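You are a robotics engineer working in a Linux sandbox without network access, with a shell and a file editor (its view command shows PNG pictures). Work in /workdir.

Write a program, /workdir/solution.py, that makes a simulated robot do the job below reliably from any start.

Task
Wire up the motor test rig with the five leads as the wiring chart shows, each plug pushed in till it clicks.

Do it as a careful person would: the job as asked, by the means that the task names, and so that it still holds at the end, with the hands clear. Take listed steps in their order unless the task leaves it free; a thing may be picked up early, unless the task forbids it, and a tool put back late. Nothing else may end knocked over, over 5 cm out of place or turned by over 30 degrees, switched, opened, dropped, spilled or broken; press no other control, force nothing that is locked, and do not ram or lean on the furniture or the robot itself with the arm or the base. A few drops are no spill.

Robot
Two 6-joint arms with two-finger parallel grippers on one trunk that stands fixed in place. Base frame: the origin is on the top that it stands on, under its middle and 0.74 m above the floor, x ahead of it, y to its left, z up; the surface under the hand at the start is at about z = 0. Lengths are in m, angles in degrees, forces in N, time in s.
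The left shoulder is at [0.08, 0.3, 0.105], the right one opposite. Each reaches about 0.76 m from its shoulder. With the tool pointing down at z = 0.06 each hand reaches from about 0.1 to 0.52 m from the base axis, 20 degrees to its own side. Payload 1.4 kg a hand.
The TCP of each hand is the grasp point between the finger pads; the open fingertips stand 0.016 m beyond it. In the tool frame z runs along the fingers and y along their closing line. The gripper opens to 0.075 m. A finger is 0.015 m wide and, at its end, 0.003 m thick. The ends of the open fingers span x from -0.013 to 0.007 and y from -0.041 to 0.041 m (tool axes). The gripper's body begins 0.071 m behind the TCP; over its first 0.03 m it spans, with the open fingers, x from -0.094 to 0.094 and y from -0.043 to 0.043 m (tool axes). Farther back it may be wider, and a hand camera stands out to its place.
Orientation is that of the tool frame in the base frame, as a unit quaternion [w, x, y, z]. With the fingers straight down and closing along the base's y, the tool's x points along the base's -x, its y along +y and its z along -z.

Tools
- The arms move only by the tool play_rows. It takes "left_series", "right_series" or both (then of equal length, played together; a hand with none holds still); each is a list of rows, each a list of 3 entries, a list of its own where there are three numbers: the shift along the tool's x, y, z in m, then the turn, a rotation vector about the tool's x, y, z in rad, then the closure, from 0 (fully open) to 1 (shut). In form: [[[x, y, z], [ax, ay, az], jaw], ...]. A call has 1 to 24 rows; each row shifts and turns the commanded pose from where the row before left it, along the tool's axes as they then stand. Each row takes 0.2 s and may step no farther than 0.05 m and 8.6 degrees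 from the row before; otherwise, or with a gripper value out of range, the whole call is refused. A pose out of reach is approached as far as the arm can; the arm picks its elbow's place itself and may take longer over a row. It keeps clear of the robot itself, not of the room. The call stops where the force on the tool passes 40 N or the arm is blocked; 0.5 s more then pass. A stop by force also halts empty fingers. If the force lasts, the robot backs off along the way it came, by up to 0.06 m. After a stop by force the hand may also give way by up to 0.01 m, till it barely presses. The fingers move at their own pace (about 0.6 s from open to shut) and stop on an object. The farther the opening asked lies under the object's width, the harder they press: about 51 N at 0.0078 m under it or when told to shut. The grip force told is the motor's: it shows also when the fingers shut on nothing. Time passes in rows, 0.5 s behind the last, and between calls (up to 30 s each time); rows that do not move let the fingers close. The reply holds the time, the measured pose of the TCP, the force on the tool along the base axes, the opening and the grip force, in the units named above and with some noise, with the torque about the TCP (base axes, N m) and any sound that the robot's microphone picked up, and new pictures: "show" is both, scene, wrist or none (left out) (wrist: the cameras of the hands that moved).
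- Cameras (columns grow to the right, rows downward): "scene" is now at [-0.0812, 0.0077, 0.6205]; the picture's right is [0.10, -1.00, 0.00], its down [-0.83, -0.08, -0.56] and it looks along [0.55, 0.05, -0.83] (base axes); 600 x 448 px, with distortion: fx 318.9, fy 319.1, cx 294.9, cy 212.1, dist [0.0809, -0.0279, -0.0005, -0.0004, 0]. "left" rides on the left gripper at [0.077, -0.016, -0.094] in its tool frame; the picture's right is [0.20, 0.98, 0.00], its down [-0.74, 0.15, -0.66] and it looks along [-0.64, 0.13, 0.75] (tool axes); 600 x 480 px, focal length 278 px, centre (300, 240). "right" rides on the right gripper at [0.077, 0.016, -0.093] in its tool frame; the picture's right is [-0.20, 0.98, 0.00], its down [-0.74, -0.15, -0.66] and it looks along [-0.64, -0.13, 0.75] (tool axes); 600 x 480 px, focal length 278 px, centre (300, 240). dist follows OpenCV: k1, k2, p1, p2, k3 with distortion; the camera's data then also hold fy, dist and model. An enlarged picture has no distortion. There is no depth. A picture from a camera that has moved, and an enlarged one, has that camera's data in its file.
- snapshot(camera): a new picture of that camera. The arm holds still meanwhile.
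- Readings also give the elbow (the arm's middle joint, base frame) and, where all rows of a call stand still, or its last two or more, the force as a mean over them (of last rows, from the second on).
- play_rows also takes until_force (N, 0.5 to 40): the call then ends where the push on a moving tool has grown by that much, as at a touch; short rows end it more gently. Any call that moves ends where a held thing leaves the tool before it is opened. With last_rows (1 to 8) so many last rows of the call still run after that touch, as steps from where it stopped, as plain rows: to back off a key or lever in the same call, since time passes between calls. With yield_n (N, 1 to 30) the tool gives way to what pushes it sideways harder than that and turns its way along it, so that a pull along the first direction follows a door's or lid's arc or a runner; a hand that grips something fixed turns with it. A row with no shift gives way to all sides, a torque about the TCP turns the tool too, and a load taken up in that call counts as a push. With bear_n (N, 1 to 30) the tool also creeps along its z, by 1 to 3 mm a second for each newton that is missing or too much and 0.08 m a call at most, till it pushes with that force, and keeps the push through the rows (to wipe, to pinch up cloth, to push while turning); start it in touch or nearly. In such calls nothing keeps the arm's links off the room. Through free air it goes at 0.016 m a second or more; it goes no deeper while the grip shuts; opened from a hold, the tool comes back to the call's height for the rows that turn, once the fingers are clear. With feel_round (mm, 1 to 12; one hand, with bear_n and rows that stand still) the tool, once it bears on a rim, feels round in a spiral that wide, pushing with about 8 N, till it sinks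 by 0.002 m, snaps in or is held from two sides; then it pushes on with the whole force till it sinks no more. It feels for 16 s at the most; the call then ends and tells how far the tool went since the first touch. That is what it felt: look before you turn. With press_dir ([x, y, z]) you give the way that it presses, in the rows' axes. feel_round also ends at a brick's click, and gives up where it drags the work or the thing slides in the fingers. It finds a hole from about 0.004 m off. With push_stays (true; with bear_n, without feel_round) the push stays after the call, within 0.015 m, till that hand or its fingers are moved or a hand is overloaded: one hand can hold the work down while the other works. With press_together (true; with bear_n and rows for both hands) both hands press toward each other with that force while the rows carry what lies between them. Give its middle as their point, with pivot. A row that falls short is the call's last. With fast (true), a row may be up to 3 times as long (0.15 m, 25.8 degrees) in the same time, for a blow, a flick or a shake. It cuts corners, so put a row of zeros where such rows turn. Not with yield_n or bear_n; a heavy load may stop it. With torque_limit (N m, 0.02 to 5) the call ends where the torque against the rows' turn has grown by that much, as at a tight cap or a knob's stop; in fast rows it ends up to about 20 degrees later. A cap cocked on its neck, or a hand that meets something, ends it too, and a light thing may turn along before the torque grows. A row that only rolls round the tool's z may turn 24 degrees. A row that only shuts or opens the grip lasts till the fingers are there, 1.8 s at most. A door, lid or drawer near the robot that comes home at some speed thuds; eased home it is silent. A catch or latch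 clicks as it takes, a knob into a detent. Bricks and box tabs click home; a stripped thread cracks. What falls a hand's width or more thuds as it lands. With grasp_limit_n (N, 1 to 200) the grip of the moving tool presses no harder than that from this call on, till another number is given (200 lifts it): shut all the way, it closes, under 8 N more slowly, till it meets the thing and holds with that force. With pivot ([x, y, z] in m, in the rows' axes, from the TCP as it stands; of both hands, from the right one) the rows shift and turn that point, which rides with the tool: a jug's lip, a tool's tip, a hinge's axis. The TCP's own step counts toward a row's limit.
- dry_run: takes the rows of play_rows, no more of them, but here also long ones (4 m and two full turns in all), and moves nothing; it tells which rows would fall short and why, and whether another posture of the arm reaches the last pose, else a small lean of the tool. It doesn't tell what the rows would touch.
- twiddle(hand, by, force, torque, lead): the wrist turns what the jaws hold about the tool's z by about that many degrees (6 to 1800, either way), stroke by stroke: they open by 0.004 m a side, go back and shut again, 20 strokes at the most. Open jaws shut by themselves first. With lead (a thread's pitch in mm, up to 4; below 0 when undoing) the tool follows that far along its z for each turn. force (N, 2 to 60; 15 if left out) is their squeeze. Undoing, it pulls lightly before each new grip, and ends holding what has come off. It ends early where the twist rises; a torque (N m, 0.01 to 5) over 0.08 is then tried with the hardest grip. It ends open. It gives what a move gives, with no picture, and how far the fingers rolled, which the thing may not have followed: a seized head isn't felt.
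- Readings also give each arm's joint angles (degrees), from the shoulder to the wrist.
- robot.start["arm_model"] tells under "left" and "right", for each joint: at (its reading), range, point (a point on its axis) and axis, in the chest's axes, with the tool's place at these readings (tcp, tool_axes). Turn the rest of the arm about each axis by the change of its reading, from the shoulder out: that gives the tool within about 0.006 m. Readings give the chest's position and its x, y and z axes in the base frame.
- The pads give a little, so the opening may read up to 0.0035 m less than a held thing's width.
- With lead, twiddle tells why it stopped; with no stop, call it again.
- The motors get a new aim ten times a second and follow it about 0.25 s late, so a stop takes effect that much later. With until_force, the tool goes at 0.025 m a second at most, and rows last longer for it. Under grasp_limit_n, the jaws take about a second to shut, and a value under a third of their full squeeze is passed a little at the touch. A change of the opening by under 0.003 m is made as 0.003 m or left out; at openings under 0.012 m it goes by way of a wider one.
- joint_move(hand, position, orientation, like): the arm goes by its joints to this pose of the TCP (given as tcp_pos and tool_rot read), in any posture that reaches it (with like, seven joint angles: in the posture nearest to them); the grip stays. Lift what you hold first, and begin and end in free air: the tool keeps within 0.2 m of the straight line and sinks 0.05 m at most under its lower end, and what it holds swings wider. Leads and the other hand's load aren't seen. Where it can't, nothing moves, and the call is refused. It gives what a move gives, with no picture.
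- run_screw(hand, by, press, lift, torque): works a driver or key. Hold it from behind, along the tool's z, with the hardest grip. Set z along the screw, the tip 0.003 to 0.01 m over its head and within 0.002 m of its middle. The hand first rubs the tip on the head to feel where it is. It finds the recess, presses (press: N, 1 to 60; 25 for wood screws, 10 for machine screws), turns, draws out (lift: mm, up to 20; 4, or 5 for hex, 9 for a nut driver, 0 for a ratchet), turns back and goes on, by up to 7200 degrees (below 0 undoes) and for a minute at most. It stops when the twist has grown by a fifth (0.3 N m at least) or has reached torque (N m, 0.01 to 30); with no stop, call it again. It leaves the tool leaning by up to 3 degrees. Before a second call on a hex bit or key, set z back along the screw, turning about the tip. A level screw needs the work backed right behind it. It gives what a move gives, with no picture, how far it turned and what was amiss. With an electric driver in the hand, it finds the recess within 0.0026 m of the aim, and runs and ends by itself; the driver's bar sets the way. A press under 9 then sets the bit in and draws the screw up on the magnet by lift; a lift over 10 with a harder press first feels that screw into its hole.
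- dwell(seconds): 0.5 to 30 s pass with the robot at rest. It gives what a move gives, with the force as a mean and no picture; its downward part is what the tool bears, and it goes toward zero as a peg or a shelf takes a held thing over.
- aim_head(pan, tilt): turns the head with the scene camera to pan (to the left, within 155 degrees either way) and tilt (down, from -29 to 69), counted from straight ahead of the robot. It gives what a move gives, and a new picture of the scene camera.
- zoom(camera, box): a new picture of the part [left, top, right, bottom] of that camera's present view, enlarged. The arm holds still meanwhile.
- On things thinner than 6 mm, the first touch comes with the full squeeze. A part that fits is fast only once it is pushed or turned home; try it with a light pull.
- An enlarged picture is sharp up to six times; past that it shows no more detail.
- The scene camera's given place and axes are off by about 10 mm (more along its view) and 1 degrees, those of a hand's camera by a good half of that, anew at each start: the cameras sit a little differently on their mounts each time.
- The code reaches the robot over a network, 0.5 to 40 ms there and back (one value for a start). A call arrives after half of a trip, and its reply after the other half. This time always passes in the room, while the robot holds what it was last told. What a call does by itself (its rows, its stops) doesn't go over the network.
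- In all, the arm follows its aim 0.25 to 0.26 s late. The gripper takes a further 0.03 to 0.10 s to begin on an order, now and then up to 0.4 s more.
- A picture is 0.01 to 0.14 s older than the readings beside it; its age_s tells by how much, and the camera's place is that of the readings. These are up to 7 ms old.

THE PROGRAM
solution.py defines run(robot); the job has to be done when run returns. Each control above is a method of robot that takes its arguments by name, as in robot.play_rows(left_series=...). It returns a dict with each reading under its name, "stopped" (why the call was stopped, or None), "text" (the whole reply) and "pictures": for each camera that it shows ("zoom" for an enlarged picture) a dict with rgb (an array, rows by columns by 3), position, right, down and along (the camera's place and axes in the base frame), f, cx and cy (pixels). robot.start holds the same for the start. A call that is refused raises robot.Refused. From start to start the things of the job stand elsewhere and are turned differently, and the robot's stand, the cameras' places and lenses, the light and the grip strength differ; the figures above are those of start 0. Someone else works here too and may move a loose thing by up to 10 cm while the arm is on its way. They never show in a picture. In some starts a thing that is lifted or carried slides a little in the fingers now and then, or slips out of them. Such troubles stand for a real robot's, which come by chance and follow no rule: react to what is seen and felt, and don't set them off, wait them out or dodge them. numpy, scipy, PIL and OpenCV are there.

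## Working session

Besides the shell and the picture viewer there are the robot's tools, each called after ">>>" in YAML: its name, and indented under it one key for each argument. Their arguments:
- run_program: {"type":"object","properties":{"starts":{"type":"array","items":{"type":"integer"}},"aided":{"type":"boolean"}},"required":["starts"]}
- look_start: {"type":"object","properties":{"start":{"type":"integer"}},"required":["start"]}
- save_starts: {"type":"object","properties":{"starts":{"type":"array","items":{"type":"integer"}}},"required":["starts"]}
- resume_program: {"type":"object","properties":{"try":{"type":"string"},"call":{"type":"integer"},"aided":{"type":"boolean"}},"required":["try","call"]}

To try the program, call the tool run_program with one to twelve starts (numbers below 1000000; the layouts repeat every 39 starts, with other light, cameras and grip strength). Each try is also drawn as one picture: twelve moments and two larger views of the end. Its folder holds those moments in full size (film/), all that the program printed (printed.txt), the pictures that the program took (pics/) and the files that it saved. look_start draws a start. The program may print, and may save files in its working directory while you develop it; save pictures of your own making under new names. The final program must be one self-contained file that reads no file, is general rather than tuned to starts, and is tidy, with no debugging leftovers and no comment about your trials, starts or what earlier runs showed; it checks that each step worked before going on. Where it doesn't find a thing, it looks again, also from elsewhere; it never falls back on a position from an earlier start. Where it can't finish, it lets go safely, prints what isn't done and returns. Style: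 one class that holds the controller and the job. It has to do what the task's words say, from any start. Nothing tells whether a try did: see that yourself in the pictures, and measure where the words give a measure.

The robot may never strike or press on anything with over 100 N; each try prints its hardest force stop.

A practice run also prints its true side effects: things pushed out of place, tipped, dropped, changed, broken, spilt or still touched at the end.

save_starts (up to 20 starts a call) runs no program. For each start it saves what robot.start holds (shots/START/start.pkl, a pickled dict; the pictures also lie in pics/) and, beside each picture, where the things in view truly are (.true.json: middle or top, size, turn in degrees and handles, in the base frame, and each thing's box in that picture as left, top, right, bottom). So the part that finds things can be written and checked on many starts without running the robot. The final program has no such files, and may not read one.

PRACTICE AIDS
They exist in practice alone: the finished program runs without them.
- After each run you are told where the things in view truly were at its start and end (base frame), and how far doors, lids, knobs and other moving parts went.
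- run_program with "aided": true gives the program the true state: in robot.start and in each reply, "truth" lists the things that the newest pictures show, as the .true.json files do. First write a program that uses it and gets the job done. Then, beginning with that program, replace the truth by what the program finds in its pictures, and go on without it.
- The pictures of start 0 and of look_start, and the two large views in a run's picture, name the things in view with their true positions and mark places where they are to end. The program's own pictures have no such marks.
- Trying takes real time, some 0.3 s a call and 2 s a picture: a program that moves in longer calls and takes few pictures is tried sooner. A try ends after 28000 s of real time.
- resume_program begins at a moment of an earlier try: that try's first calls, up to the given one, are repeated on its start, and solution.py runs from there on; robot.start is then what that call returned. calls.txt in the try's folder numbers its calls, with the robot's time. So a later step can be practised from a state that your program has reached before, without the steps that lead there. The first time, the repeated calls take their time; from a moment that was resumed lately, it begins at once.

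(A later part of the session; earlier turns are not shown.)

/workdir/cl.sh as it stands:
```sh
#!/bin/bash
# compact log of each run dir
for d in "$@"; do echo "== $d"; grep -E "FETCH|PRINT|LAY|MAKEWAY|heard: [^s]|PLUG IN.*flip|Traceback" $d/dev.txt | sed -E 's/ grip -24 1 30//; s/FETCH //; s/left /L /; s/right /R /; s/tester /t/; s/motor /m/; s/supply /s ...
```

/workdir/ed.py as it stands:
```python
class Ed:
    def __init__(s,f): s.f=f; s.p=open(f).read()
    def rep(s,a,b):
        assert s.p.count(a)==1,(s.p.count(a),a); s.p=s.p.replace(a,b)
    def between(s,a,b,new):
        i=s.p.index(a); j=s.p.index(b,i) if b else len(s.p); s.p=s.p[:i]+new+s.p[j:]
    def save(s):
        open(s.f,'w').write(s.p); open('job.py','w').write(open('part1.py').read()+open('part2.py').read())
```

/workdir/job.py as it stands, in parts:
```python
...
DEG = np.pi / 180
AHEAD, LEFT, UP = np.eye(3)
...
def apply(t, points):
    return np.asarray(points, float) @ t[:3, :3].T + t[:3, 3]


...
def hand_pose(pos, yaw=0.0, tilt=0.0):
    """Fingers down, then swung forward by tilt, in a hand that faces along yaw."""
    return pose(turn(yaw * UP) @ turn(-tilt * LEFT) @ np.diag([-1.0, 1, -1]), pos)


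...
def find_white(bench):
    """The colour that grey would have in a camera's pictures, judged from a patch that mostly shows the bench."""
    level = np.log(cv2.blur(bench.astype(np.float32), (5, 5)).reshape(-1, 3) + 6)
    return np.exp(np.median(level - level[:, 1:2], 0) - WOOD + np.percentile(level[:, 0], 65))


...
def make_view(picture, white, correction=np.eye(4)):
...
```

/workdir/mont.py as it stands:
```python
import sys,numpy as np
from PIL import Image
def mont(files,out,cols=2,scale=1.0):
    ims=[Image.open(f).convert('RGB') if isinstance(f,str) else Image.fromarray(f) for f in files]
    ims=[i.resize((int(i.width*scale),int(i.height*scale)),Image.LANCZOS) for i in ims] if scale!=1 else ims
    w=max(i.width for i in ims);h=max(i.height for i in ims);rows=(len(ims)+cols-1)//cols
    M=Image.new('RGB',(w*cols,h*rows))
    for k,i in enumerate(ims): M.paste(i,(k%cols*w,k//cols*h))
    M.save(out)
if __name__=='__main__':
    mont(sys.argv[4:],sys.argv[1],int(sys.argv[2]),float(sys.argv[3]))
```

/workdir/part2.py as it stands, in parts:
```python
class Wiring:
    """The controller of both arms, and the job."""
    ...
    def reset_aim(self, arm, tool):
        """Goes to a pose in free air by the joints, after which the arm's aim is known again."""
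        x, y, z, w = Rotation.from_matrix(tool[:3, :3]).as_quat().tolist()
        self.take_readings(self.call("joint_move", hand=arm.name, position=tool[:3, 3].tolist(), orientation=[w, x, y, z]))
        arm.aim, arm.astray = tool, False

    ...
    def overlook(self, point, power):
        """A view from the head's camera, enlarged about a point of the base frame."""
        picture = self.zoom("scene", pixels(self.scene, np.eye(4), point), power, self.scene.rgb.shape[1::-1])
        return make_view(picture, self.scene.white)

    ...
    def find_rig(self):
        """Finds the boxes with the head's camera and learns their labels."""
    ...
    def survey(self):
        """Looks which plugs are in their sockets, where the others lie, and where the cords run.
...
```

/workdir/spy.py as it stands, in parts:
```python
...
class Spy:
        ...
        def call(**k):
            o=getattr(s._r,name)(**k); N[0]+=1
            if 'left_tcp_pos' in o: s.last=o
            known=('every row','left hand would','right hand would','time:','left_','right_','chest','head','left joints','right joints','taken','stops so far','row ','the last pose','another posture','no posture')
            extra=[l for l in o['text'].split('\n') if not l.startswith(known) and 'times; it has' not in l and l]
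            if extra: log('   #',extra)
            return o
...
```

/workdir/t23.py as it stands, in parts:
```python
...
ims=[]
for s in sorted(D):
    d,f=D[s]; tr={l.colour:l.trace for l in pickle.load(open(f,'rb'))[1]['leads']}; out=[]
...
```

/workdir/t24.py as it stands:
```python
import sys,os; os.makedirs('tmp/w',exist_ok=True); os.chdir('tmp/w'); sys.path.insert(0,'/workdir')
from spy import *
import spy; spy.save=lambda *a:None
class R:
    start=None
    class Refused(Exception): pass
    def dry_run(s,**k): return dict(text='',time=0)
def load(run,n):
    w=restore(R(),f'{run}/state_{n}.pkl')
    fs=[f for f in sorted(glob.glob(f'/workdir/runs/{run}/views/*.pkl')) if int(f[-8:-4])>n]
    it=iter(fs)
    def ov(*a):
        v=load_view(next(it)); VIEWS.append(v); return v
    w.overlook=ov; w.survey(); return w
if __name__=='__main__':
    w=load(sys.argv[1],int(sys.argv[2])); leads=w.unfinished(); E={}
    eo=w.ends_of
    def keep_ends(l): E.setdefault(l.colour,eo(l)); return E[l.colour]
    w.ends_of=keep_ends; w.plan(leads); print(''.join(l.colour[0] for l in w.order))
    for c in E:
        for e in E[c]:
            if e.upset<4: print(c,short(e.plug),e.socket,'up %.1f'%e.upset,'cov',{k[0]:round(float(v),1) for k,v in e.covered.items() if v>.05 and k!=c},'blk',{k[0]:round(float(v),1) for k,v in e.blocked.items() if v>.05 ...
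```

>>> run_program:
  starts: [59,60,61,62,63,64,65,66,67,68,69,70]
  aided: true

```text
start 59: the program ran to its end; ended at 431 s after 403 calls; force stops 0; side effects: none; picture: runs/044_start59/film.png
truly, at the start (base frame, m): yellow lead middle [0.188, 0.093, 0.003]; yellow plug middle [0.282, 0.126, 0.006], turned -86.0 degrees; yellow plug middle [0.286, 0.074, 0.006], turned -86.0 degrees; orange lead middle [0.259, 0.083, 0.004]; orange plug middle [0.358, 0.112, 0.006], turned -97.0 degrees; orange plug middle [0.351, 0.06, 0.006], turned -97.0 degrees; white lead middle [0.215, -0.054, 0.003]; white plug middle [0.315, -0.043, 0.005], turned -99.0 degrees; white plug middle [0.307, -0.094, 0.005], turned -99.0 degrees; blue lead middle [0.248, -0.18, 0.003]; blue plug middle [0.345, -0.157, 0.006], turned -91.0 degrees; blue plug middle [0.344, -0.208, 0.006], turned -91.0 degrees; red lead middle [0.218, -0.305, 0.003]; red plug middle [0.312, -0.269, 0.006], turned -85.0 degrees; red plug middle [0.317, -0.321, 0.006], turned -85.0 degrees; scrap tray middle [0.357, -0.47, 0.015], turned -90.0 degrees
truly, at the end (base frame, m): yellow lead middle [0.29, 0.134, 0.018]; yellow plug middle [0.384, 0.185, 0.036], turned -90.0 degrees; yellow plug middle [0.384, 0.082, 0.036], turned -90.0 degrees; orange lead middle [0.317, -0.115, 0.027]; orange plug middle [0.384, -0.222, 0.036], turned -90.0 degrees; orange plug middle [0.384, -0.007, 0.036], turned -90.0 degrees; white lead middle [0.29, -0.085, 0.017]; white plug middle [0.384, -0.04, 0.036], turned -90.0 degrees; white plug middle [0.384, -0.132, 0.036], turned -90.0 degrees; blue lead middle [0.316, -0.06, 0.026]; blue plug middle [0.383, -0.166, 0.036], turned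 -91.0 degrees; blue plug middle [0.384, 0.049, 0.036], turned -89.0 degrees; red lead middle [0.307, -0.088, 0.032]; red plug middle [0.384, -0.194, 0.036], turned -90.0 degrees; red plug middle [0.384, 0.021, 0.036], turned -90.0 degrees; scrap tray middle [0.357, -0.47, 0.015], turned -90.0 degrees
seated 10 calls 403 setbacks 0

start 60: the program ran to its end; ended at 400 s after 377 calls; force stops 0; side effects: none; picture: runs/044_start60/film.png
truly, at the start (base frame, m): yellow lead middle [0.258, 0.253, 0.003]; yellow plug middle [0.351, 0.29, 0.006], turned -84.0 degrees; yellow plug middle [0.357, 0.238, 0.006], turned -84.0 degrees; orange lead middle [0.206, 0.175, 0.003]; orange plug middle [0.304, 0.191, 0.006], turned -96.0 degrees; orange plug middle [0.299, 0.139, 0.006], turned -96.0 degrees; white lead middle [0.253, 0.071, 0.003]; white plug middle [0.351, 0.09, 0.005], turned -94.0 degrees; white plug middle [0.347, 0.038, 0.005], turned -94.0 degrees; blue lead middle [0.191, 0.013, 0.003]; blue plug middle [0.299, -0.018, 0.006], turned -114.0 degrees; blue plug middle [0.256, -0.038, 0.006], turned -105.0 degrees; red lead middle [0.204, -0.089, 0.003]; red plug middle [0.298, -0.122, 0.006], turned -121.0 degrees; red plug middle [0.268, -0.165, 0.006], turned -125.0 degrees; scrap tray middle [0.357, -0.37, 0.015], turned -90.0 degrees
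truly, at the end (base frame, m): yellow lead middle [0.29, 0.234, 0.018]; yellow plug middle [0.384, 0.285, 0.036], turned -90.0 degrees; yellow plug middle [0.384, 0.182, 0.036], turned -90.0 degrees; orange lead middle [0.314, -0.012, 0.03]; orange plug middle [0.384, -0.122, 0.036], turned -90.0 degrees; orange plug middle [0.384, 0.093, 0.036], turned -90.0 degrees; white lead middle [0.29, 0.013, 0.017]; white plug middle [0.384, 0.06, 0.036], turned -90.0 degrees; white plug middle [0.384, -0.032, 0.036], turned -90.0 degrees; blue lead middle [0.303, 0.04, 0.023]; blue plug middle [0.384, 0.149, 0.036], turned -89.0 degrees; blue plug middle [0.384, -0.066, 0.036], turned -91.0 degrees; red lead middle [0.309, 0.01, 0.034]; red plug middle [0.384, -0.094, 0.036], turned -90.0 degrees; red plug middle [0.384, 0.121, 0.036], turned -90.0 degrees; wheel nut middle [0.347, -0.55, 0.094], turned -90.0 degrees
seated 10 calls 377 setbacks 0

start 61: the program ran to its end; ended at 408 s after 384 calls; force stops 0; side effects: none; picture: runs/044_start61/film.png
truly, at the start (base frame, m): yellow lead middle [0.225, 0.207, 0.003]; yellow plug middle [0.322, 0.23, 0.006], turned -91.0 degrees; yellow plug middle [0.322, 0.178, 0.006], turned -91.0 degrees; orange lead middle [0.208, 0.128, 0.003]; orange plug middle [0.324, 0.134, 0.006], turned -94.0 degrees; orange plug middle [0.279, 0.081, 0.006], turned -100.0 degrees; white lead middle [0.234, 0.032, 0.003]; white plug middle [0.333, 0.034, 0.005], turned -102.0 degrees; white plug middle [0.323, -0.016, 0.005], turned -104.0 degrees; blue lead middle [0.216, -0.126, 0.003]; blue plug middle [0.314, -0.107, 0.006], turned -94.0 degrees; blue plug middle [0.311, -0.158, 0.006], turned -94.0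 degrees; red lead middle [0.2, -0.28, 0.003]; red plug middle [0.272, -0.21, 0.006], turned -61.0 degrees; red plug middle [0.297, -0.256, 0.006], turned -61.0 degrees; scrap tray middle [0.357, -0.42, 0.015], turned -90.0 degrees
truly, at the end (base frame, m): yellow lead middle [0.29, 0.184, 0.018]; yellow plug middle [0.384, 0.235, 0.036], turned -90.0 degrees; yellow plug middle [0.384, 0.132, 0.036], turned -90.0 degrees; orange lead middle [0.313, -0.058, 0.041]; orange plug middle [0.383, -0.172, 0.036], turned -91.0 degrees; orange plug middle [0.384, 0.043, 0.036], turned -90.0 degrees; white lead middle [0.29, -0.035, 0.018]; white plug middle [0.384, 0.01, 0.036], turned -90.0 degrees; white plug middle [0.384, -0.082, 0.036], turned -90.0 degrees; blue lead middle [0.318, -0.012, 0.026]; blue plug middle [0.384, -0.116, 0.036], turned -90.0 degrees; blue plug middle [0.384, 0.099, 0.036], turned -89.0 degrees; red lead middle [0.309, -0.037, 0.034]; red plug middle [0.384, -0.144, 0.036], turned -90.0 degrees; red plug middle [0.384, 0.071, 0.036], turned -90.0 degrees; wheel nut middle [0.347, -0.6, 0.094], turned -90.0 degrees
seated 10 calls 384 setbacks 0

start 62: the program ran to its end; ended at 546 s after 551 calls; force stops 0; side effects: none; picture: runs/044_start62/film.png
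truly, at the start (base frame, m): yellow lead middle [0.239, 0.126, 0.004]; yellow plug middle [0.325, 0.177, 0.006], turned -73.0 degrees; yellow plug middle [0.335, 0.134, 0.006], turned -72.0 degrees; orange lead middle [0.244, 0.048, 0.005]; orange plug middle [0.333, 0.067, 0.006], turned -97.0 degrees; orange plug middle [0.347, 0.017, 0.006], turned -96.0 degrees; white lead middle [0.241, -0.048, 0.003]; white plug middle [0.342, -0.048, 0.005], turned -106.0 degrees; white plug middle [0.327, -0.099, 0.005], turned -107.0 degrees; blue lead middle [0.21, -0.167, 0.003]; blue plug middle [0.305, -0.2, 0.006], turned -124.0 degrees; blue plug middle [0.275, -0.243, 0.006], turned -124.0 degrees; red lead middle [0.307, -0.409, 0.003]; red plug middle [0.377, -0.338, 0.006], turned -60.0 degrees; red plug middle [0.403, -0.383, 0.006], turned -60.0 degrees; scrap tray middle [0.357, -0.52, 0.015], turned -90.0 degrees
truly, at the end (base frame, m): yellow lead middle [0.326, 0.033, 0.03]; yellow plug middle [0.383, 0.134, 0.036], turned 95.0 degrees; yellow plug middle [0.35, 0.075, 0.009], turned 154.0 degrees; orange lead middle [0.329, -0.138, 0.039]; orange plug middle [0.383, -0.271, 0.036], turned -96.0 degrees; orange plug middle [0.384, -0.057, 0.036], turned -91.0 degrees; white lead middle [0.29, -0.137, 0.018]; white plug middle [0.384, -0.09, 0.036], turned -90.0 degrees; white plug middle [0.384, -0.182, 0.036], turned -90.0 degrees; blue lead middle [0.303, -0.108, 0.023]; blue plug middle [0.384, -0.001, 0.036], turned -90.0 degrees; blue plug middle [0.384, -0.216, 0.036], turned -91.0 degrees; red lead middle [0.312, -0.138, 0.039]; red plug middle [0.384, -0.244, 0.036], turned -91.0 degrees; red plug middle [0.384, -0.029, 0.036], turned -90.0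 degrees; scrap tray middle [0.357, -0.52, 0.015], turned -90.0 degrees
seated 9 calls 551 setbacks 8

start 63: the program ran to its end; ended at 442 s after 416 calls; force stops 0; side effects: none; picture: runs/044_start63/film.png
truly, at the start (base frame, m): yellow lead middle [0.196, 0.209, 0.003]; yellow plug middle [0.293, 0.23, 0.006], turned -93.0 degrees; yellow plug middle [0.291, 0.178, 0.006], turned -93.0 degrees; orange lead middle [0.27, 0.149, 0.003]; orange plug middle [0.36, 0.193, 0.006], turned -110.0 degrees; orange plug middle [0.342, 0.145, 0.006], turned -110.0 degrees; white lead middle [0.259, -0.006, 0.003]; white plug middle [0.356, 0.015, 0.005], turned -90.0 degrees; white plug middle [0.356, -0.037, 0.005], turned -90.0 degrees; blue lead middle [0.165, -0.057, 0.003]; blue plug middle [0.265, -0.05, 0.006], turned -101.0 degrees; blue plug middle [0.255, -0.101, 0.006], turned -101.0 degrees; red lead middle [0.197, -0.17, 0.003]; red plug middle [0.297, -0.17, 0.006], turned -105.0 degrees; red plug middle [0.284, -0.22, 0.006], turned -105.0 degrees; scrap tray middle [0.357, -0.42, 0.015], turned -90.0 degrees
truly, at the end (base frame, m): yellow lead middle [0.29, 0.184, 0.019]; yellow plug middle [0.384, 0.235, 0.036], turned -90.0 degrees; yellow plug middle [0.384, 0.132, 0.036], turned -90.0 degrees; orange lead middle [0.327, -0.072, 0.023]; orange plug middle [0.384, -0.172, 0.036], turned -91.0 degrees; orange plug middle [0.384, 0.043, 0.036], turned -90.0 degrees; white lead middle [0.29, -0.03, 0.016]; white plug middle [0.384, 0.01, 0.036], turned -90.0 degrees; white plug middle [0.384, -0.082, 0.036], turned -90.0 degrees; blue lead middle [0.303, -0.009, 0.023]; blue plug middle [0.384, 0.099, 0.036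], turned -90.0 degrees; blue plug middle [0.384, -0.116, 0.036], turned -91.0 degrees; red lead middle [0.309, -0.039, 0.032]; red plug middle [0.384, -0.144, 0.036], turned -90.0 degrees; red plug middle [0.384, 0.071, 0.036], turned -90.0 degrees; wheel nut middle [0.347, -0.6, 0.094], turned -90.0 degrees
seated 10 calls 416 setbacks 0

start 64: the program ran to its end; ended at 525 s after 517 calls; force stops 0; side effects: none; picture: runs/044_start64/film.png
truly, at the start (base frame, m): yellow lead middle [0.227, 0.316, 0.003]; yellow plug middle [0.307, 0.376, 0.006], turned -68.0 degrees; yellow plug middle [0.327, 0.327, 0.006], turned -68.0 degrees; orange lead middle [0.208, 0.175, 0.003]; orange plug middle [0.299, 0.214, 0.006], turned -82.0 degrees; orange plug middle [0.307, 0.163, 0.006], turned -82.0 degrees; white lead middle [0.262, 0.126, 0.006]; white plug middle [0.359, 0.157, 0.005], turned -91.0 degrees; white plug middle [0.358, 0.105, 0.005], turned -91.0 degrees; blue lead middle [0.168, 0.055, 0.003]; blue plug middle [0.263, 0.026, 0.006], turned -122.0 degrees; blue plug middle [0.236, -0.018, 0.006], turned -122.0 degrees; red lead middle [0.223, -0.099, 0.003]; red plug middle [0.322, -0.089, 0.006], turned -99.0 degrees; red plug middle [0.314, -0.14, 0.006], turned -99.0 degrees; scrap tray middle [0.357, -0.32, 0.015], turned -90.0 degrees
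truly, at the end (base frame, m): yellow lead middle [0.29, 0.285, 0.018]; yellow plug middle [0.384, 0.335, 0.036], turned -92.0 degrees; yellow plug middle [0.384, 0.232, 0.036], turned -90.0 degrees; orange lead middle [0.309, 0.04, 0.037]; orange plug middle [0.384, -0.072, 0.036], turned -90.0 degrees; orange plug middle [0.384, 0.143, 0.036], turned -90.0 degrees; white lead middle [0.29, 0.057, 0.019]; white plug middle [0.384, 0.11, 0.036], turned -90.0 degrees; white plug middle [0.384, 0.018, 0.036], turned -90.0 degrees; blue lead middle [0.302, 0.091, 0.026]; blue plug middle [0.384, 0.199, 0.036], turned -89.0 degrees; blue plug middle [0.384, -0.016, 0.036], turned -91.0 degrees; red lead middle [0.312, 0.061, 0.035]; red plug middle [0.384, -0.044, 0.036], turned -91.0 degrees; red plug middle [0.384, 0.171, 0.036], turned -89.0 degrees; wheel nut middle [0.347, -0.5, 0.094], turned -90.0 degrees
seated 10 calls 517 setbacks 0

start 65: the program ran to its end; ended at 442 s after 409 calls; force stops 0; side effects: none; picture: runs/044_start65/film.png
truly, at the start (base frame, m): yellow lead middle [0.186, 0.183, 0.003]; yellow plug middle [0.267, 0.241, 0.006], turned -69.0 degrees; yellow plug middle [0.285, 0.193, 0.006], turned -69.0 degrees; orange lead middle [0.256, 0.132, 0.003]; orange plug middle [0.357, 0.156, 0.006], turned -105.0 degrees; orange plug middle [0.344, 0.106, 0.006], turned -105.0 degrees; white lead middle [0.251, -0.022, 0.003]; white plug middle [0.326, 0.044, 0.005], turned -63.0 degrees; white plug middle [0.349, -0.002, 0.005], turned -63.0 degrees; blue lead middle [0.208, -0.119, 0.003]; blue plug middle [0.297, -0.072, 0.006], turned -77.0 degrees; blue plug middle [0.309, -0.123, 0.006], turned -77.0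 degrees; red lead middle [0.237, -0.26, 0.003]; red plug middle [0.313, -0.194, 0.006], turned -64.0 degrees; red plug middle [0.335, -0.241, 0.006], turned -64.0 degrees; scrap tray middle [0.357, -0.42, 0.015], turned -90.0 degrees
truly, at the end (base frame, m): yellow lead middle [0.29, 0.184, 0.018]; yellow plug middle [0.384, 0.235, 0.036], turned -90.0 degrees; yellow plug middle [0.384, 0.132, 0.036], turned -90.0 degrees; orange lead middle [0.315, -0.063, 0.028]; orange plug middle [0.383, -0.172, 0.036], turned -90.0 degrees; orange plug middle [0.384, 0.043, 0.036], turned -90.0 degrees; white lead middle [0.29, -0.037, 0.017]; white plug middle [0.384, 0.01, 0.036], turned -90.0 degrees; white plug middle [0.384, -0.082, 0.036], turned -90.0 degrees; blue lead middle [0.303, -0.009, 0.023]; blue plug middle [0.384, 0.099, 0.036], turned -90.0 degrees; blue plug middle [0.384, -0.116, 0.036], turned -90.0 degrees; red lead middle [0.309, -0.04, 0.035]; red plug middle [0.384, -0.144, 0.036], turned -90.0 degrees; red plug middle [0.384, 0.071, 0.036], turned -90.0 degrees; wheel nut middle [0.347, -0.6, 0.094], turned -90.0 degrees
seated 10 calls 409 setbacks 0

start 66: the program ran to its end; ended at 446 s after 417 calls; force stops 0; side effects: none; picture: runs/044_start66/film.png
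truly, at the start (base frame, m): yellow lead middle [0.194, 0.196, 0.003]; yellow plug middle [0.279, 0.247, 0.006], turned -74.0 degrees; yellow plug middle [0.294, 0.197, 0.006], turned -74.0 degrees; orange lead middle [0.231, 0.118, 0.005]; orange plug middle [0.33, 0.15, 0.006], turned -86.0 degrees; orange plug middle [0.324, 0.097, 0.006], turned -85.0 degrees; white lead middle [0.224, 0.04, 0.004]; white plug middle [0.316, 0.032, 0.005], turned -114.0 degrees; white plug middle [0.313, -0.019, 0.005], turned -109.0 degrees; blue lead middle [0.166, -0.119, 0.003]; blue plug middle [0.249, -0.062, 0.006], turned -71.0 degrees; blue plug middle [0.266, -0.111, 0.006], turned -71.0 degrees; red lead middle [0.265, -0.22, 0.003]; red plug middle [0.365, -0.224, 0.006], turned -107.0 degrees; red plug middle [0.349, -0.273, 0.006], turned -107.0 degrees; scrap tray middle [0.357, -0.42, 0.015], turned -90.0 degrees
truly, at the end (base frame, m): yellow lead middle [0.29, 0.184, 0.018]; yellow plug middle [0.384, 0.235, 0.036], turned -90.0 degrees; yellow plug middle [0.384, 0.132, 0.036], turned -90.0 degrees; orange lead middle [0.317, -0.063, 0.026]; orange plug middle [0.384, -0.172, 0.036], turned -90.0 degrees; orange plug middle [0.384, 0.043, 0.036], turned -90.0 degrees; white lead middle [0.29, -0.034, 0.018]; white plug middle [0.384, 0.01, 0.036], turned -90.0 degrees; white plug middle [0.384, -0.082, 0.036], turned -90.0 degrees; blue lead middle [0.305, -0.01, 0.019]; blue plug middle [0.384, 0.099, 0.036], turned -89.0 degrees; blue plug middle [0.384, -0.116, 0.036], turned -90.0 degrees; red lead middle [0.309, -0.039, 0.033]; red plug middle [0.384, -0.144, 0.036], turned -90.0 degrees; red plug middle [0.384, 0.071, 0.036], turned -90.0 degrees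; wheel nut middle [0.347, -0.6, 0.094], turned -90.0 degrees
seated 10 calls 417 setbacks 0

start 67: the program ran to its end; ended at 539 s after 481 calls; force stops 0; side effects: none; picture: runs/044_start67/film.png
truly, at the start (base frame, m): yellow lead middle [0.189, 0.252, 0.003]; yellow plug middle [0.287, 0.233, 0.006], turned -116.0 degrees; yellow plug middle [0.264, 0.187, 0.006], turned -116.0 degrees; orange lead middle [0.235, 0.117, 0.003]; orange plug middle [0.334, 0.128, 0.006], turned -98.0 degrees; orange plug middle [0.327, 0.077, 0.006], turned -98.0 degrees; white lead middle [0.221, -0.008, 0.026]; white plug middle [0.312, 0.033, 0.008], turned 19.0 degrees; white plug middle [0.311, -0.031, 0.01], turned -13.0 degrees; blue lead middle [0.233, -0.062, 0.003]; blue plug middle [0.334, -0.096, 0.006], turned -119.0 degrees; blue plug middle [0.294, -0.135, 0.006], turned -122.0 degrees; red lead middle [0.169, -0.15, 0.003]; red plug middle [0.265, -0.175, 0.006], turned -120.0 degrees; red plug middle [0.239, -0.22, 0.006], turned -120.0 degrees; scrap tray middle [0.357, -0.42, 0.015], turned -90.0 degrees
truly, at the end (base frame, m): yellow lead middle [0.29, 0.183, 0.018]; yellow plug middle [0.384, 0.235, 0.035], turned -90.0 degrees; yellow plug middle [0.384, 0.132, 0.036], turned -90.0 degrees; orange lead middle [0.311, -0.059, 0.034]; orange plug middle [0.384, -0.172, 0.036], turned -91.0 degrees; orange plug middle [0.384, 0.043, 0.036], turned -90.0 degrees; white lead middle [0.304, -0.026, 0.022]; white plug middle [0.384, 0.01, 0.036], turned 90.0 degrees; white plug middle [0.384, -0.082, 0.036], turned 90.0 degrees; blue lead middle [0.322, -0.012, 0.029]; blue plug middle [0.384, -0.116, 0.036], turned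 -91.0 degrees; blue plug middle [0.384, 0.099, 0.036], turned -89.0 degrees; red lead middle [0.311, -0.038, 0.026]; red plug middle [0.384, -0.144, 0.036], turned -90.0 degrees; red plug middle [0.384, 0.071, 0.036], turned -90.0 degrees; wheel nut middle [0.347, -0.6, 0.094], turned -90.0 degrees
seated 10 calls 481 setbacks 4

start 68: the program ran to its end; ended at 509 s after 471 calls; force stops 0; side effects: none; picture: runs/044_start68/film.png
truly, at the start (base frame, m): yellow lead middle [0.188, 0.207, 0.004]; yellow plug middle [0.275, 0.256, 0.006], turned -77.0 degrees; yellow plug middle [0.287, 0.206, 0.006], turned -75.0 degrees; orange lead middle [0.228, 0.165, 0.003]; orange plug middle [0.326, 0.148, 0.006], turned -115.0 degrees; orange plug middle [0.303, 0.101, 0.006], turned -115.0 degrees; white lead middle [0.208, -0.043, 0.003]; white plug middle [0.291, 0.015, 0.005], turned -70.0 degrees; white plug middle [0.308, -0.034, 0.005], turned -70.0 degrees; blue lead middle [0.215, -0.156, 0.003]; blue plug middle [0.286, -0.085, 0.006], turned -59.0 degrees; blue plug middle [0.312, -0.13, 0.006], turned -60.0 degrees; red lead middle [0.2, -0.217, 0.004]; red plug middle [0.287, -0.178, 0.006], turned -80.0 degrees; red plug middle [0.302, -0.224, 0.006], turned -82.0 degrees; scrap tray middle [0.357, -0.42, 0.015], turned -90.0 degrees
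truly, at the end (base frame, m): yellow lead middle [0.29, 0.184, 0.019]; yellow plug middle [0.384, 0.235, 0.036], turned -90.0 degrees; yellow plug middle [0.384, 0.132, 0.036], turned -90.0 degrees; orange lead middle [0.314, -0.063, 0.03]; orange plug middle [0.383, -0.172, 0.035], turned -90.0 degrees; orange plug middle [0.384, 0.043, 0.036], turned -90.0 degrees; white lead middle [0.29, -0.033, 0.017]; white plug middle [0.384, 0.01, 0.036], turned -90.0 degrees; white plug middle [0.384, -0.082, 0.036], turned -90.0 degrees; blue lead middle [0.303, -0.009, 0.024]; blue plug middle [0.384, 0.099, 0.036], turned -90.0 degrees; blue plug middle [0.384, -0.116, 0.036], turned -91.0 degrees; red lead middle [0.309, -0.04, 0.034]; red plug middle [0.384, -0.144, 0.036], turned -90.0 degrees; red plug middle [0.384, 0.071, 0.036], turned -90.0 degrees; wheel nut middle [0.347, -0.6, 0.094], turned -90.0 degrees
seated 10 calls 471 setbacks 2

start 69: the program ran to its end; ended at 476 s after 461 calls; force stops 0; side effects: none; picture: runs/044_start69/film.png
truly, at the start (base frame, m): yellow lead middle [0.227, 0.183, 0.003]; yellow plug middle [0.304, 0.245, 0.006], turned -66.0 degrees; yellow plug middle [0.326, 0.199, 0.006], turned -69.0 degrees; orange lead middle [0.218, 0.081, 0.003]; orange plug middle [0.284, 0.132, 0.006], turned -74.0 degrees; orange plug middle [0.329, 0.102, 0.006], turned -71.0 degrees; white lead middle [0.237, 0.005, 0.003]; white plug middle [0.337, 0.02, 0.005], turned -112.0 degrees; white plug middle [0.318, -0.028, 0.005], turned -112.0 degrees; blue lead middle [0.135, -0.031, 0.003]; blue plug middle [0.232, -0.004, 0.006], turned -89.0 degrees; blue plug middle [0.233, -0.057, 0.006], turned -89.0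 degrees; red lead middle [0.242, -0.152, 0.003]; red plug middle [0.34, -0.138, 0.006], turned -97.0 degrees; red plug middle [0.334, -0.189, 0.006], turned -97.0 degrees; scrap tray middle [0.357, -0.42, 0.015], turned -90.0 degrees
truly, at the end (base frame, m): yellow lead middle [0.29, 0.183, 0.018]; yellow plug middle [0.384, 0.235, 0.036], turned -90.0 degrees; yellow plug middle [0.384, 0.132, 0.036], turned -90.0 degrees; orange lead middle [0.309, -0.061, 0.033]; orange plug middle [0.384, -0.172, 0.036], turned -91.0 degrees; orange plug middle [0.384, 0.043, 0.036], turned -90.0 degrees; white lead middle [0.296, -0.055, 0.017]; white plug middle [0.384, 0.01, 0.036], turned -90.0 degrees; white plug middle [0.384, -0.082, 0.036], turned -90.0 degrees; blue lead middle [0.303, -0.007, 0.024]; blue plug middle [0.384, 0.099, 0.036], turned -90.0 degrees; blue plug middle [0.384, -0.116, 0.036], turned -90.0 degrees; red lead middle [0.312, -0.04, 0.029]; red plug middle [0.384, -0.144, 0.036], turned -91.0 degrees; red plug middle [0.384, 0.071, 0.036], turned -89.0 degrees; wheel nut middle [0.347, -0.6, 0.094], turned -90.0 degrees
seated 10 calls 461 setbacks 0

start 70: the program ran to its end; ended at 450 s after 405 calls; force stops 0; side effects: none; picture: runs/044_start70/film.png
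truly, at the start (base frame, m): yellow lead middle [0.204, 0.235, 0.003]; yellow plug middle [0.301, 0.274, 0.006], turned -78.0 degrees; yellow plug middle [0.296, 0.229, 0.006], turned -76.0 degrees; orange lead middle [0.248, 0.147, 0.003]; orange plug middle [0.348, 0.151, 0.006], turned -99.0 degrees; orange plug middle [0.336, 0.101, 0.006], turned -102.0 degrees; white lead middle [0.251, 0.003, 0.003]; white plug middle [0.336, 0.055, 0.005], turned -74.0 degrees; white plug middle [0.351, 0.005, 0.005], turned -74.0 degrees; blue lead middle [0.199, -0.12, 0.003]; blue plug middle [0.287, -0.072, 0.006], turned -76.0 degrees; blue plug middle [0.299, -0.123, 0.006], turned -76.0 degrees; red lead middle [0.206, -0.249, 0.003]; red plug middle [0.29, -0.195, 0.006], turned -72.0 degrees; red plug middle [0.306, -0.244, 0.006], turned -72.0 degrees; scrap tray middle [0.357, -0.42, 0.015], turned -90.0 degrees
truly, at the end (base frame, m): yellow lead middle [0.29, 0.183, 0.018]; yellow plug middle [0.384, 0.235, 0.036], turned -90.0 degrees; yellow plug middle [0.384, 0.132, 0.036], turned -90.0 degrees; orange lead middle [0.314, -0.063, 0.03]; orange plug middle [0.384, -0.172, 0.036], turned -90.0 degrees; orange plug middle [0.384, 0.043, 0.036], turned -90.0 degrees; white lead middle [0.29, -0.037, 0.017]; white plug middle [0.384, 0.01, 0.036], turned -90.0 degrees; white plug middle [0.384, -0.082, 0.036], turned -90.0 degrees; blue lead middle [0.304, -0.009, 0.021]; blue plug middle [0.384, 0.099, 0.036], turned -89.0 degrees; blue plug middle [0.384, -0.116, 0.036], turned -90.0 degrees; red lead middle [0.309, -0.04, 0.033]; red plug middle [0.384, -0.144, 0.036], turned -90.0 degrees; red plug middle [0.384, 0.071, 0.036], turned -90.0 degrees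; wheel nut middle [0.347, -0.6, 0.094], turned -90.0 degrees
seated 10 calls 405 setbacks 0
```

```bash
cd /workdir
./cl.sh runs/044_start{62,67,68} | cut -c1-1300; python3 mont.py m.png 4 0.5 $(ls runs/044_start62/dbg/*_top.jpg | sed -n '1p;2p;3p;8,16p')
```

```text
== runs/044_start62
WAY| 30 L o(-36,45,-6) tC|>(-88,48,-22)| 48 R b(-109,-219,-34) mA| 79 R b(-30,-156,-5) tA| 110 R w(-57,-72,-16) mS| 141 R w(-40,-19,29) tS| 172 R o(-83,52,-10) tC| 203 R o(-29,102,18) mC|flip| 244 R y(-143,53,103) sO| 250 !hand does not get down the yellow plug| 260 R r(-9,-304,32) mB| 294 R r(-3,-346,-23) tB|flip| 328 R y(-145,52,105) sO| 334 !hand does not get down the yellow plug| 344 L y(-144,52,105) grip -2 -1 30 sO|>(-104,96,74)| 418 R y(-111,87,86) sO| 465 L y(-40,116,100 EDGE) grip -2 -1 30 tP| 467 !yellow plug is not where it was| 478 L y(-39,116,98 EDGE) grip -2 -1 30 tP| 480 !yellow plug is not where it was| 491 L y(-39,116,98 EDGE) grip -2 -1 30 tP| 493 !yellow plug is not where it was| 504 L y(-39,116,100) grip -13 -1 30 tP| 506 !yellow plug is not where it was| 517 L y(-39,116,100) grip -13 -1 30 tP| 521 !yellow plug is not where it was| 532 R y(-35,114,90) grip -68 1 0 tP| 539 !fingers did not close on the yellow plug| 551 !not plugged in: tP|
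== runs/044_start67
WAY| 30 L w(-71,-36,21 EDGE) tS|>(-56,-56,0 EDGE)|WAY| 50 L o(-57,4,-8) tC|>(-88,8,-25)| 70 R b(-50,-171,-29) mA| 101 R b(-51,-246,-17) tA|flip| 132 R w(-73,-94,-34) mS| 144 !R arm was stopped: stopped in row 8 (right hand): the held| 155 R w(-60,-61,33) tS| 186 L w(-58,-138,-78) mS| 193 !fingers did not close on the white plug| 202 L w(-51,-138,-68) mS| 209 !fingers did not close on the white plug| 218 R w(-49,-137,-66) mS| 226 !R arm was stopped: stopped in row 6 (right hand): the held| 236 R w(-34,-127,-58 EDGE) mS| 275 L o(-88,6,-28) tC| 306 R o(-50,61,23) mC|flip| 347 R r(-118,-251,-29) mB| 378 R r(-137,-322,-67) tB|flip| 410 L y(-97,160,-25) sO| 441 L y(-106,78,-51) tP|
== runs/044_start68
WAY| 30 L w(-93,-54,20) tS|>(-64,-56,29)| 48 R b(-72,-197,31) mA| 99 L b(-60,-110,27) tA| 105 !hand does not get down the blue plug| 114 R b(-59,-110,27) tA| 120 !hand does not get down the blue plug| 129 L b(-59,-110,27) grip -68 1 30 tA|>(-56,-144,15)| 149 R b(-58,-130,26) tA| 180 L w(-69,-65,16) tS| 213 R w(-36,-116,-9) mS| 244 L o(-81,26,-25) tC| 291 R o(-50,80,29) mC|flip| 322 R r(-96,-248,12) mB| 353 R r(-70,-308,-33) tB|flip| 384 L y(-108,188,13) sO| 423 L y(-50,98,-20) tP|
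```

View /workdir/m.png

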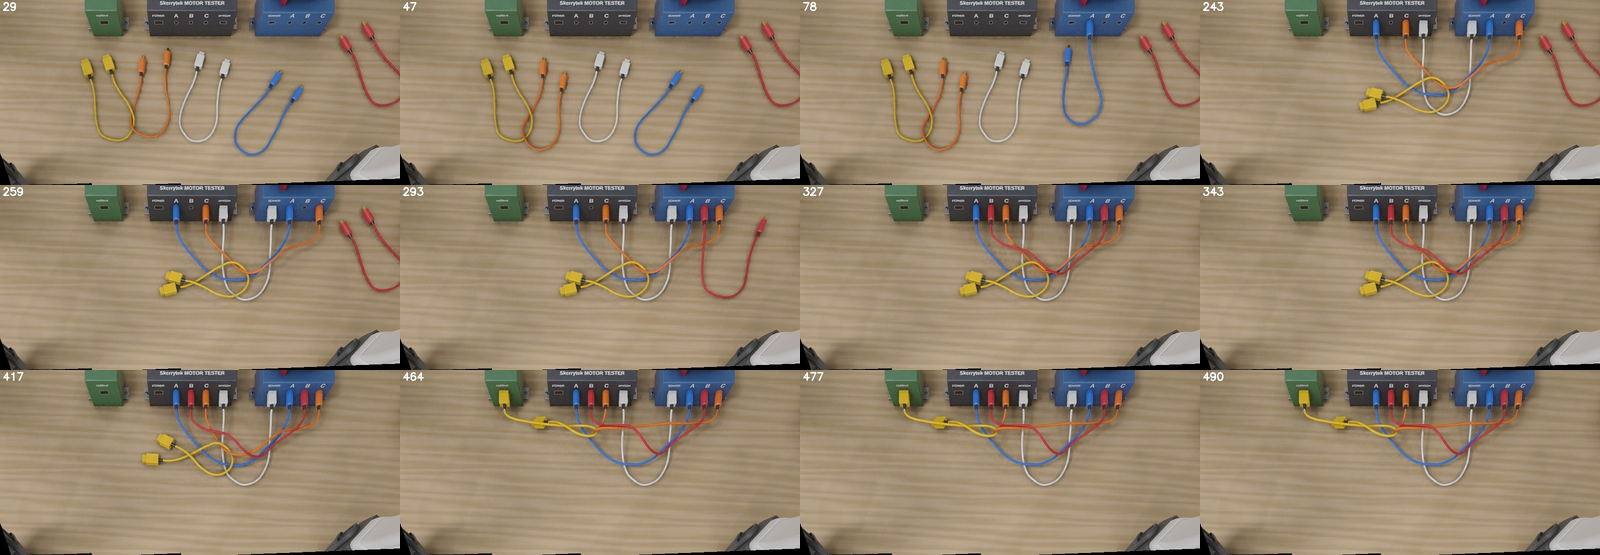

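```bash
cd /workdir; sed -i 's/^for s in sorted(D):/for s in [s for s in sorted(D) if 20<=s<32]:/' t23.py; python3 t23.py
```

```text
20 yo152 | 21 yo5 wb4 | 22 yo43 | 23 yo54 | 24 yo35 wb11 | 25 ow94 | 26 yo51 | 27 yo34 ow48 | 28 wb7 | 29 yo40 br30 | 30 ow39 wb7 | 31 yo4 | 
```

View /workdir/m.png

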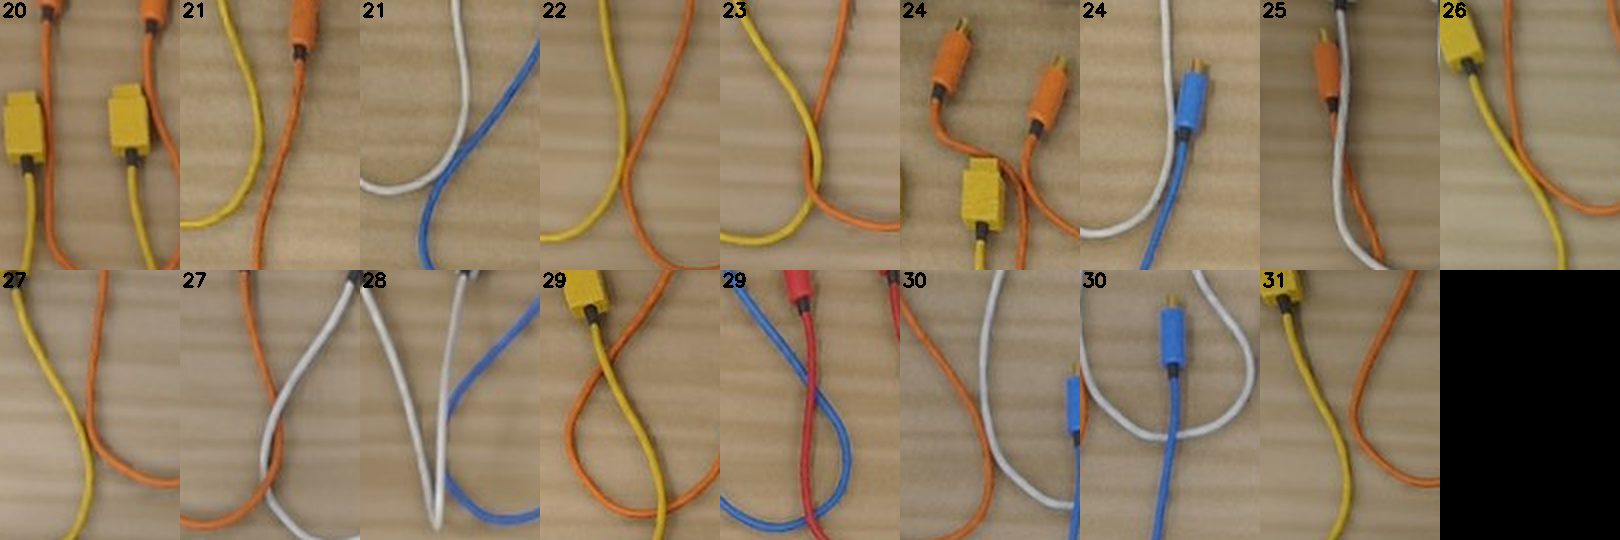

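```bash
cd /workdir; cat > solution.py <<'EOF'
import sys; sys.path.insert(0,'/workdir')
from spy import *
def run(robot):
    w=Wiring(Spy(robot))
    for arm in w.arms: w.reset_aim(arm,hand_pose((0.27,arm.side*0.47,0.2),arm.side*30*DEG,25*DEG))
    p=w.call("aim_head",pan=0,tilt=57)["pictures"]["scene"]; w.scene=make_view(p,find_white(p["rgb"][220:340,160:440])); w.find_rig(); w.survey(); out=[]
    for l in w.leads:
        for k,plug in enumerate(l.plugs):
            if (l.colour,k) in (('orange',0),('orange',1),('blue',0),('red',0)):
                w.overlook(apply(w.rig@plug,-0.11*AHEAD),5); out.append((l.colour,k,plug,N[0]))
    pickle.dump(out,open('legs.pkl','wb'))
EOF
```

```text
(no output)
```

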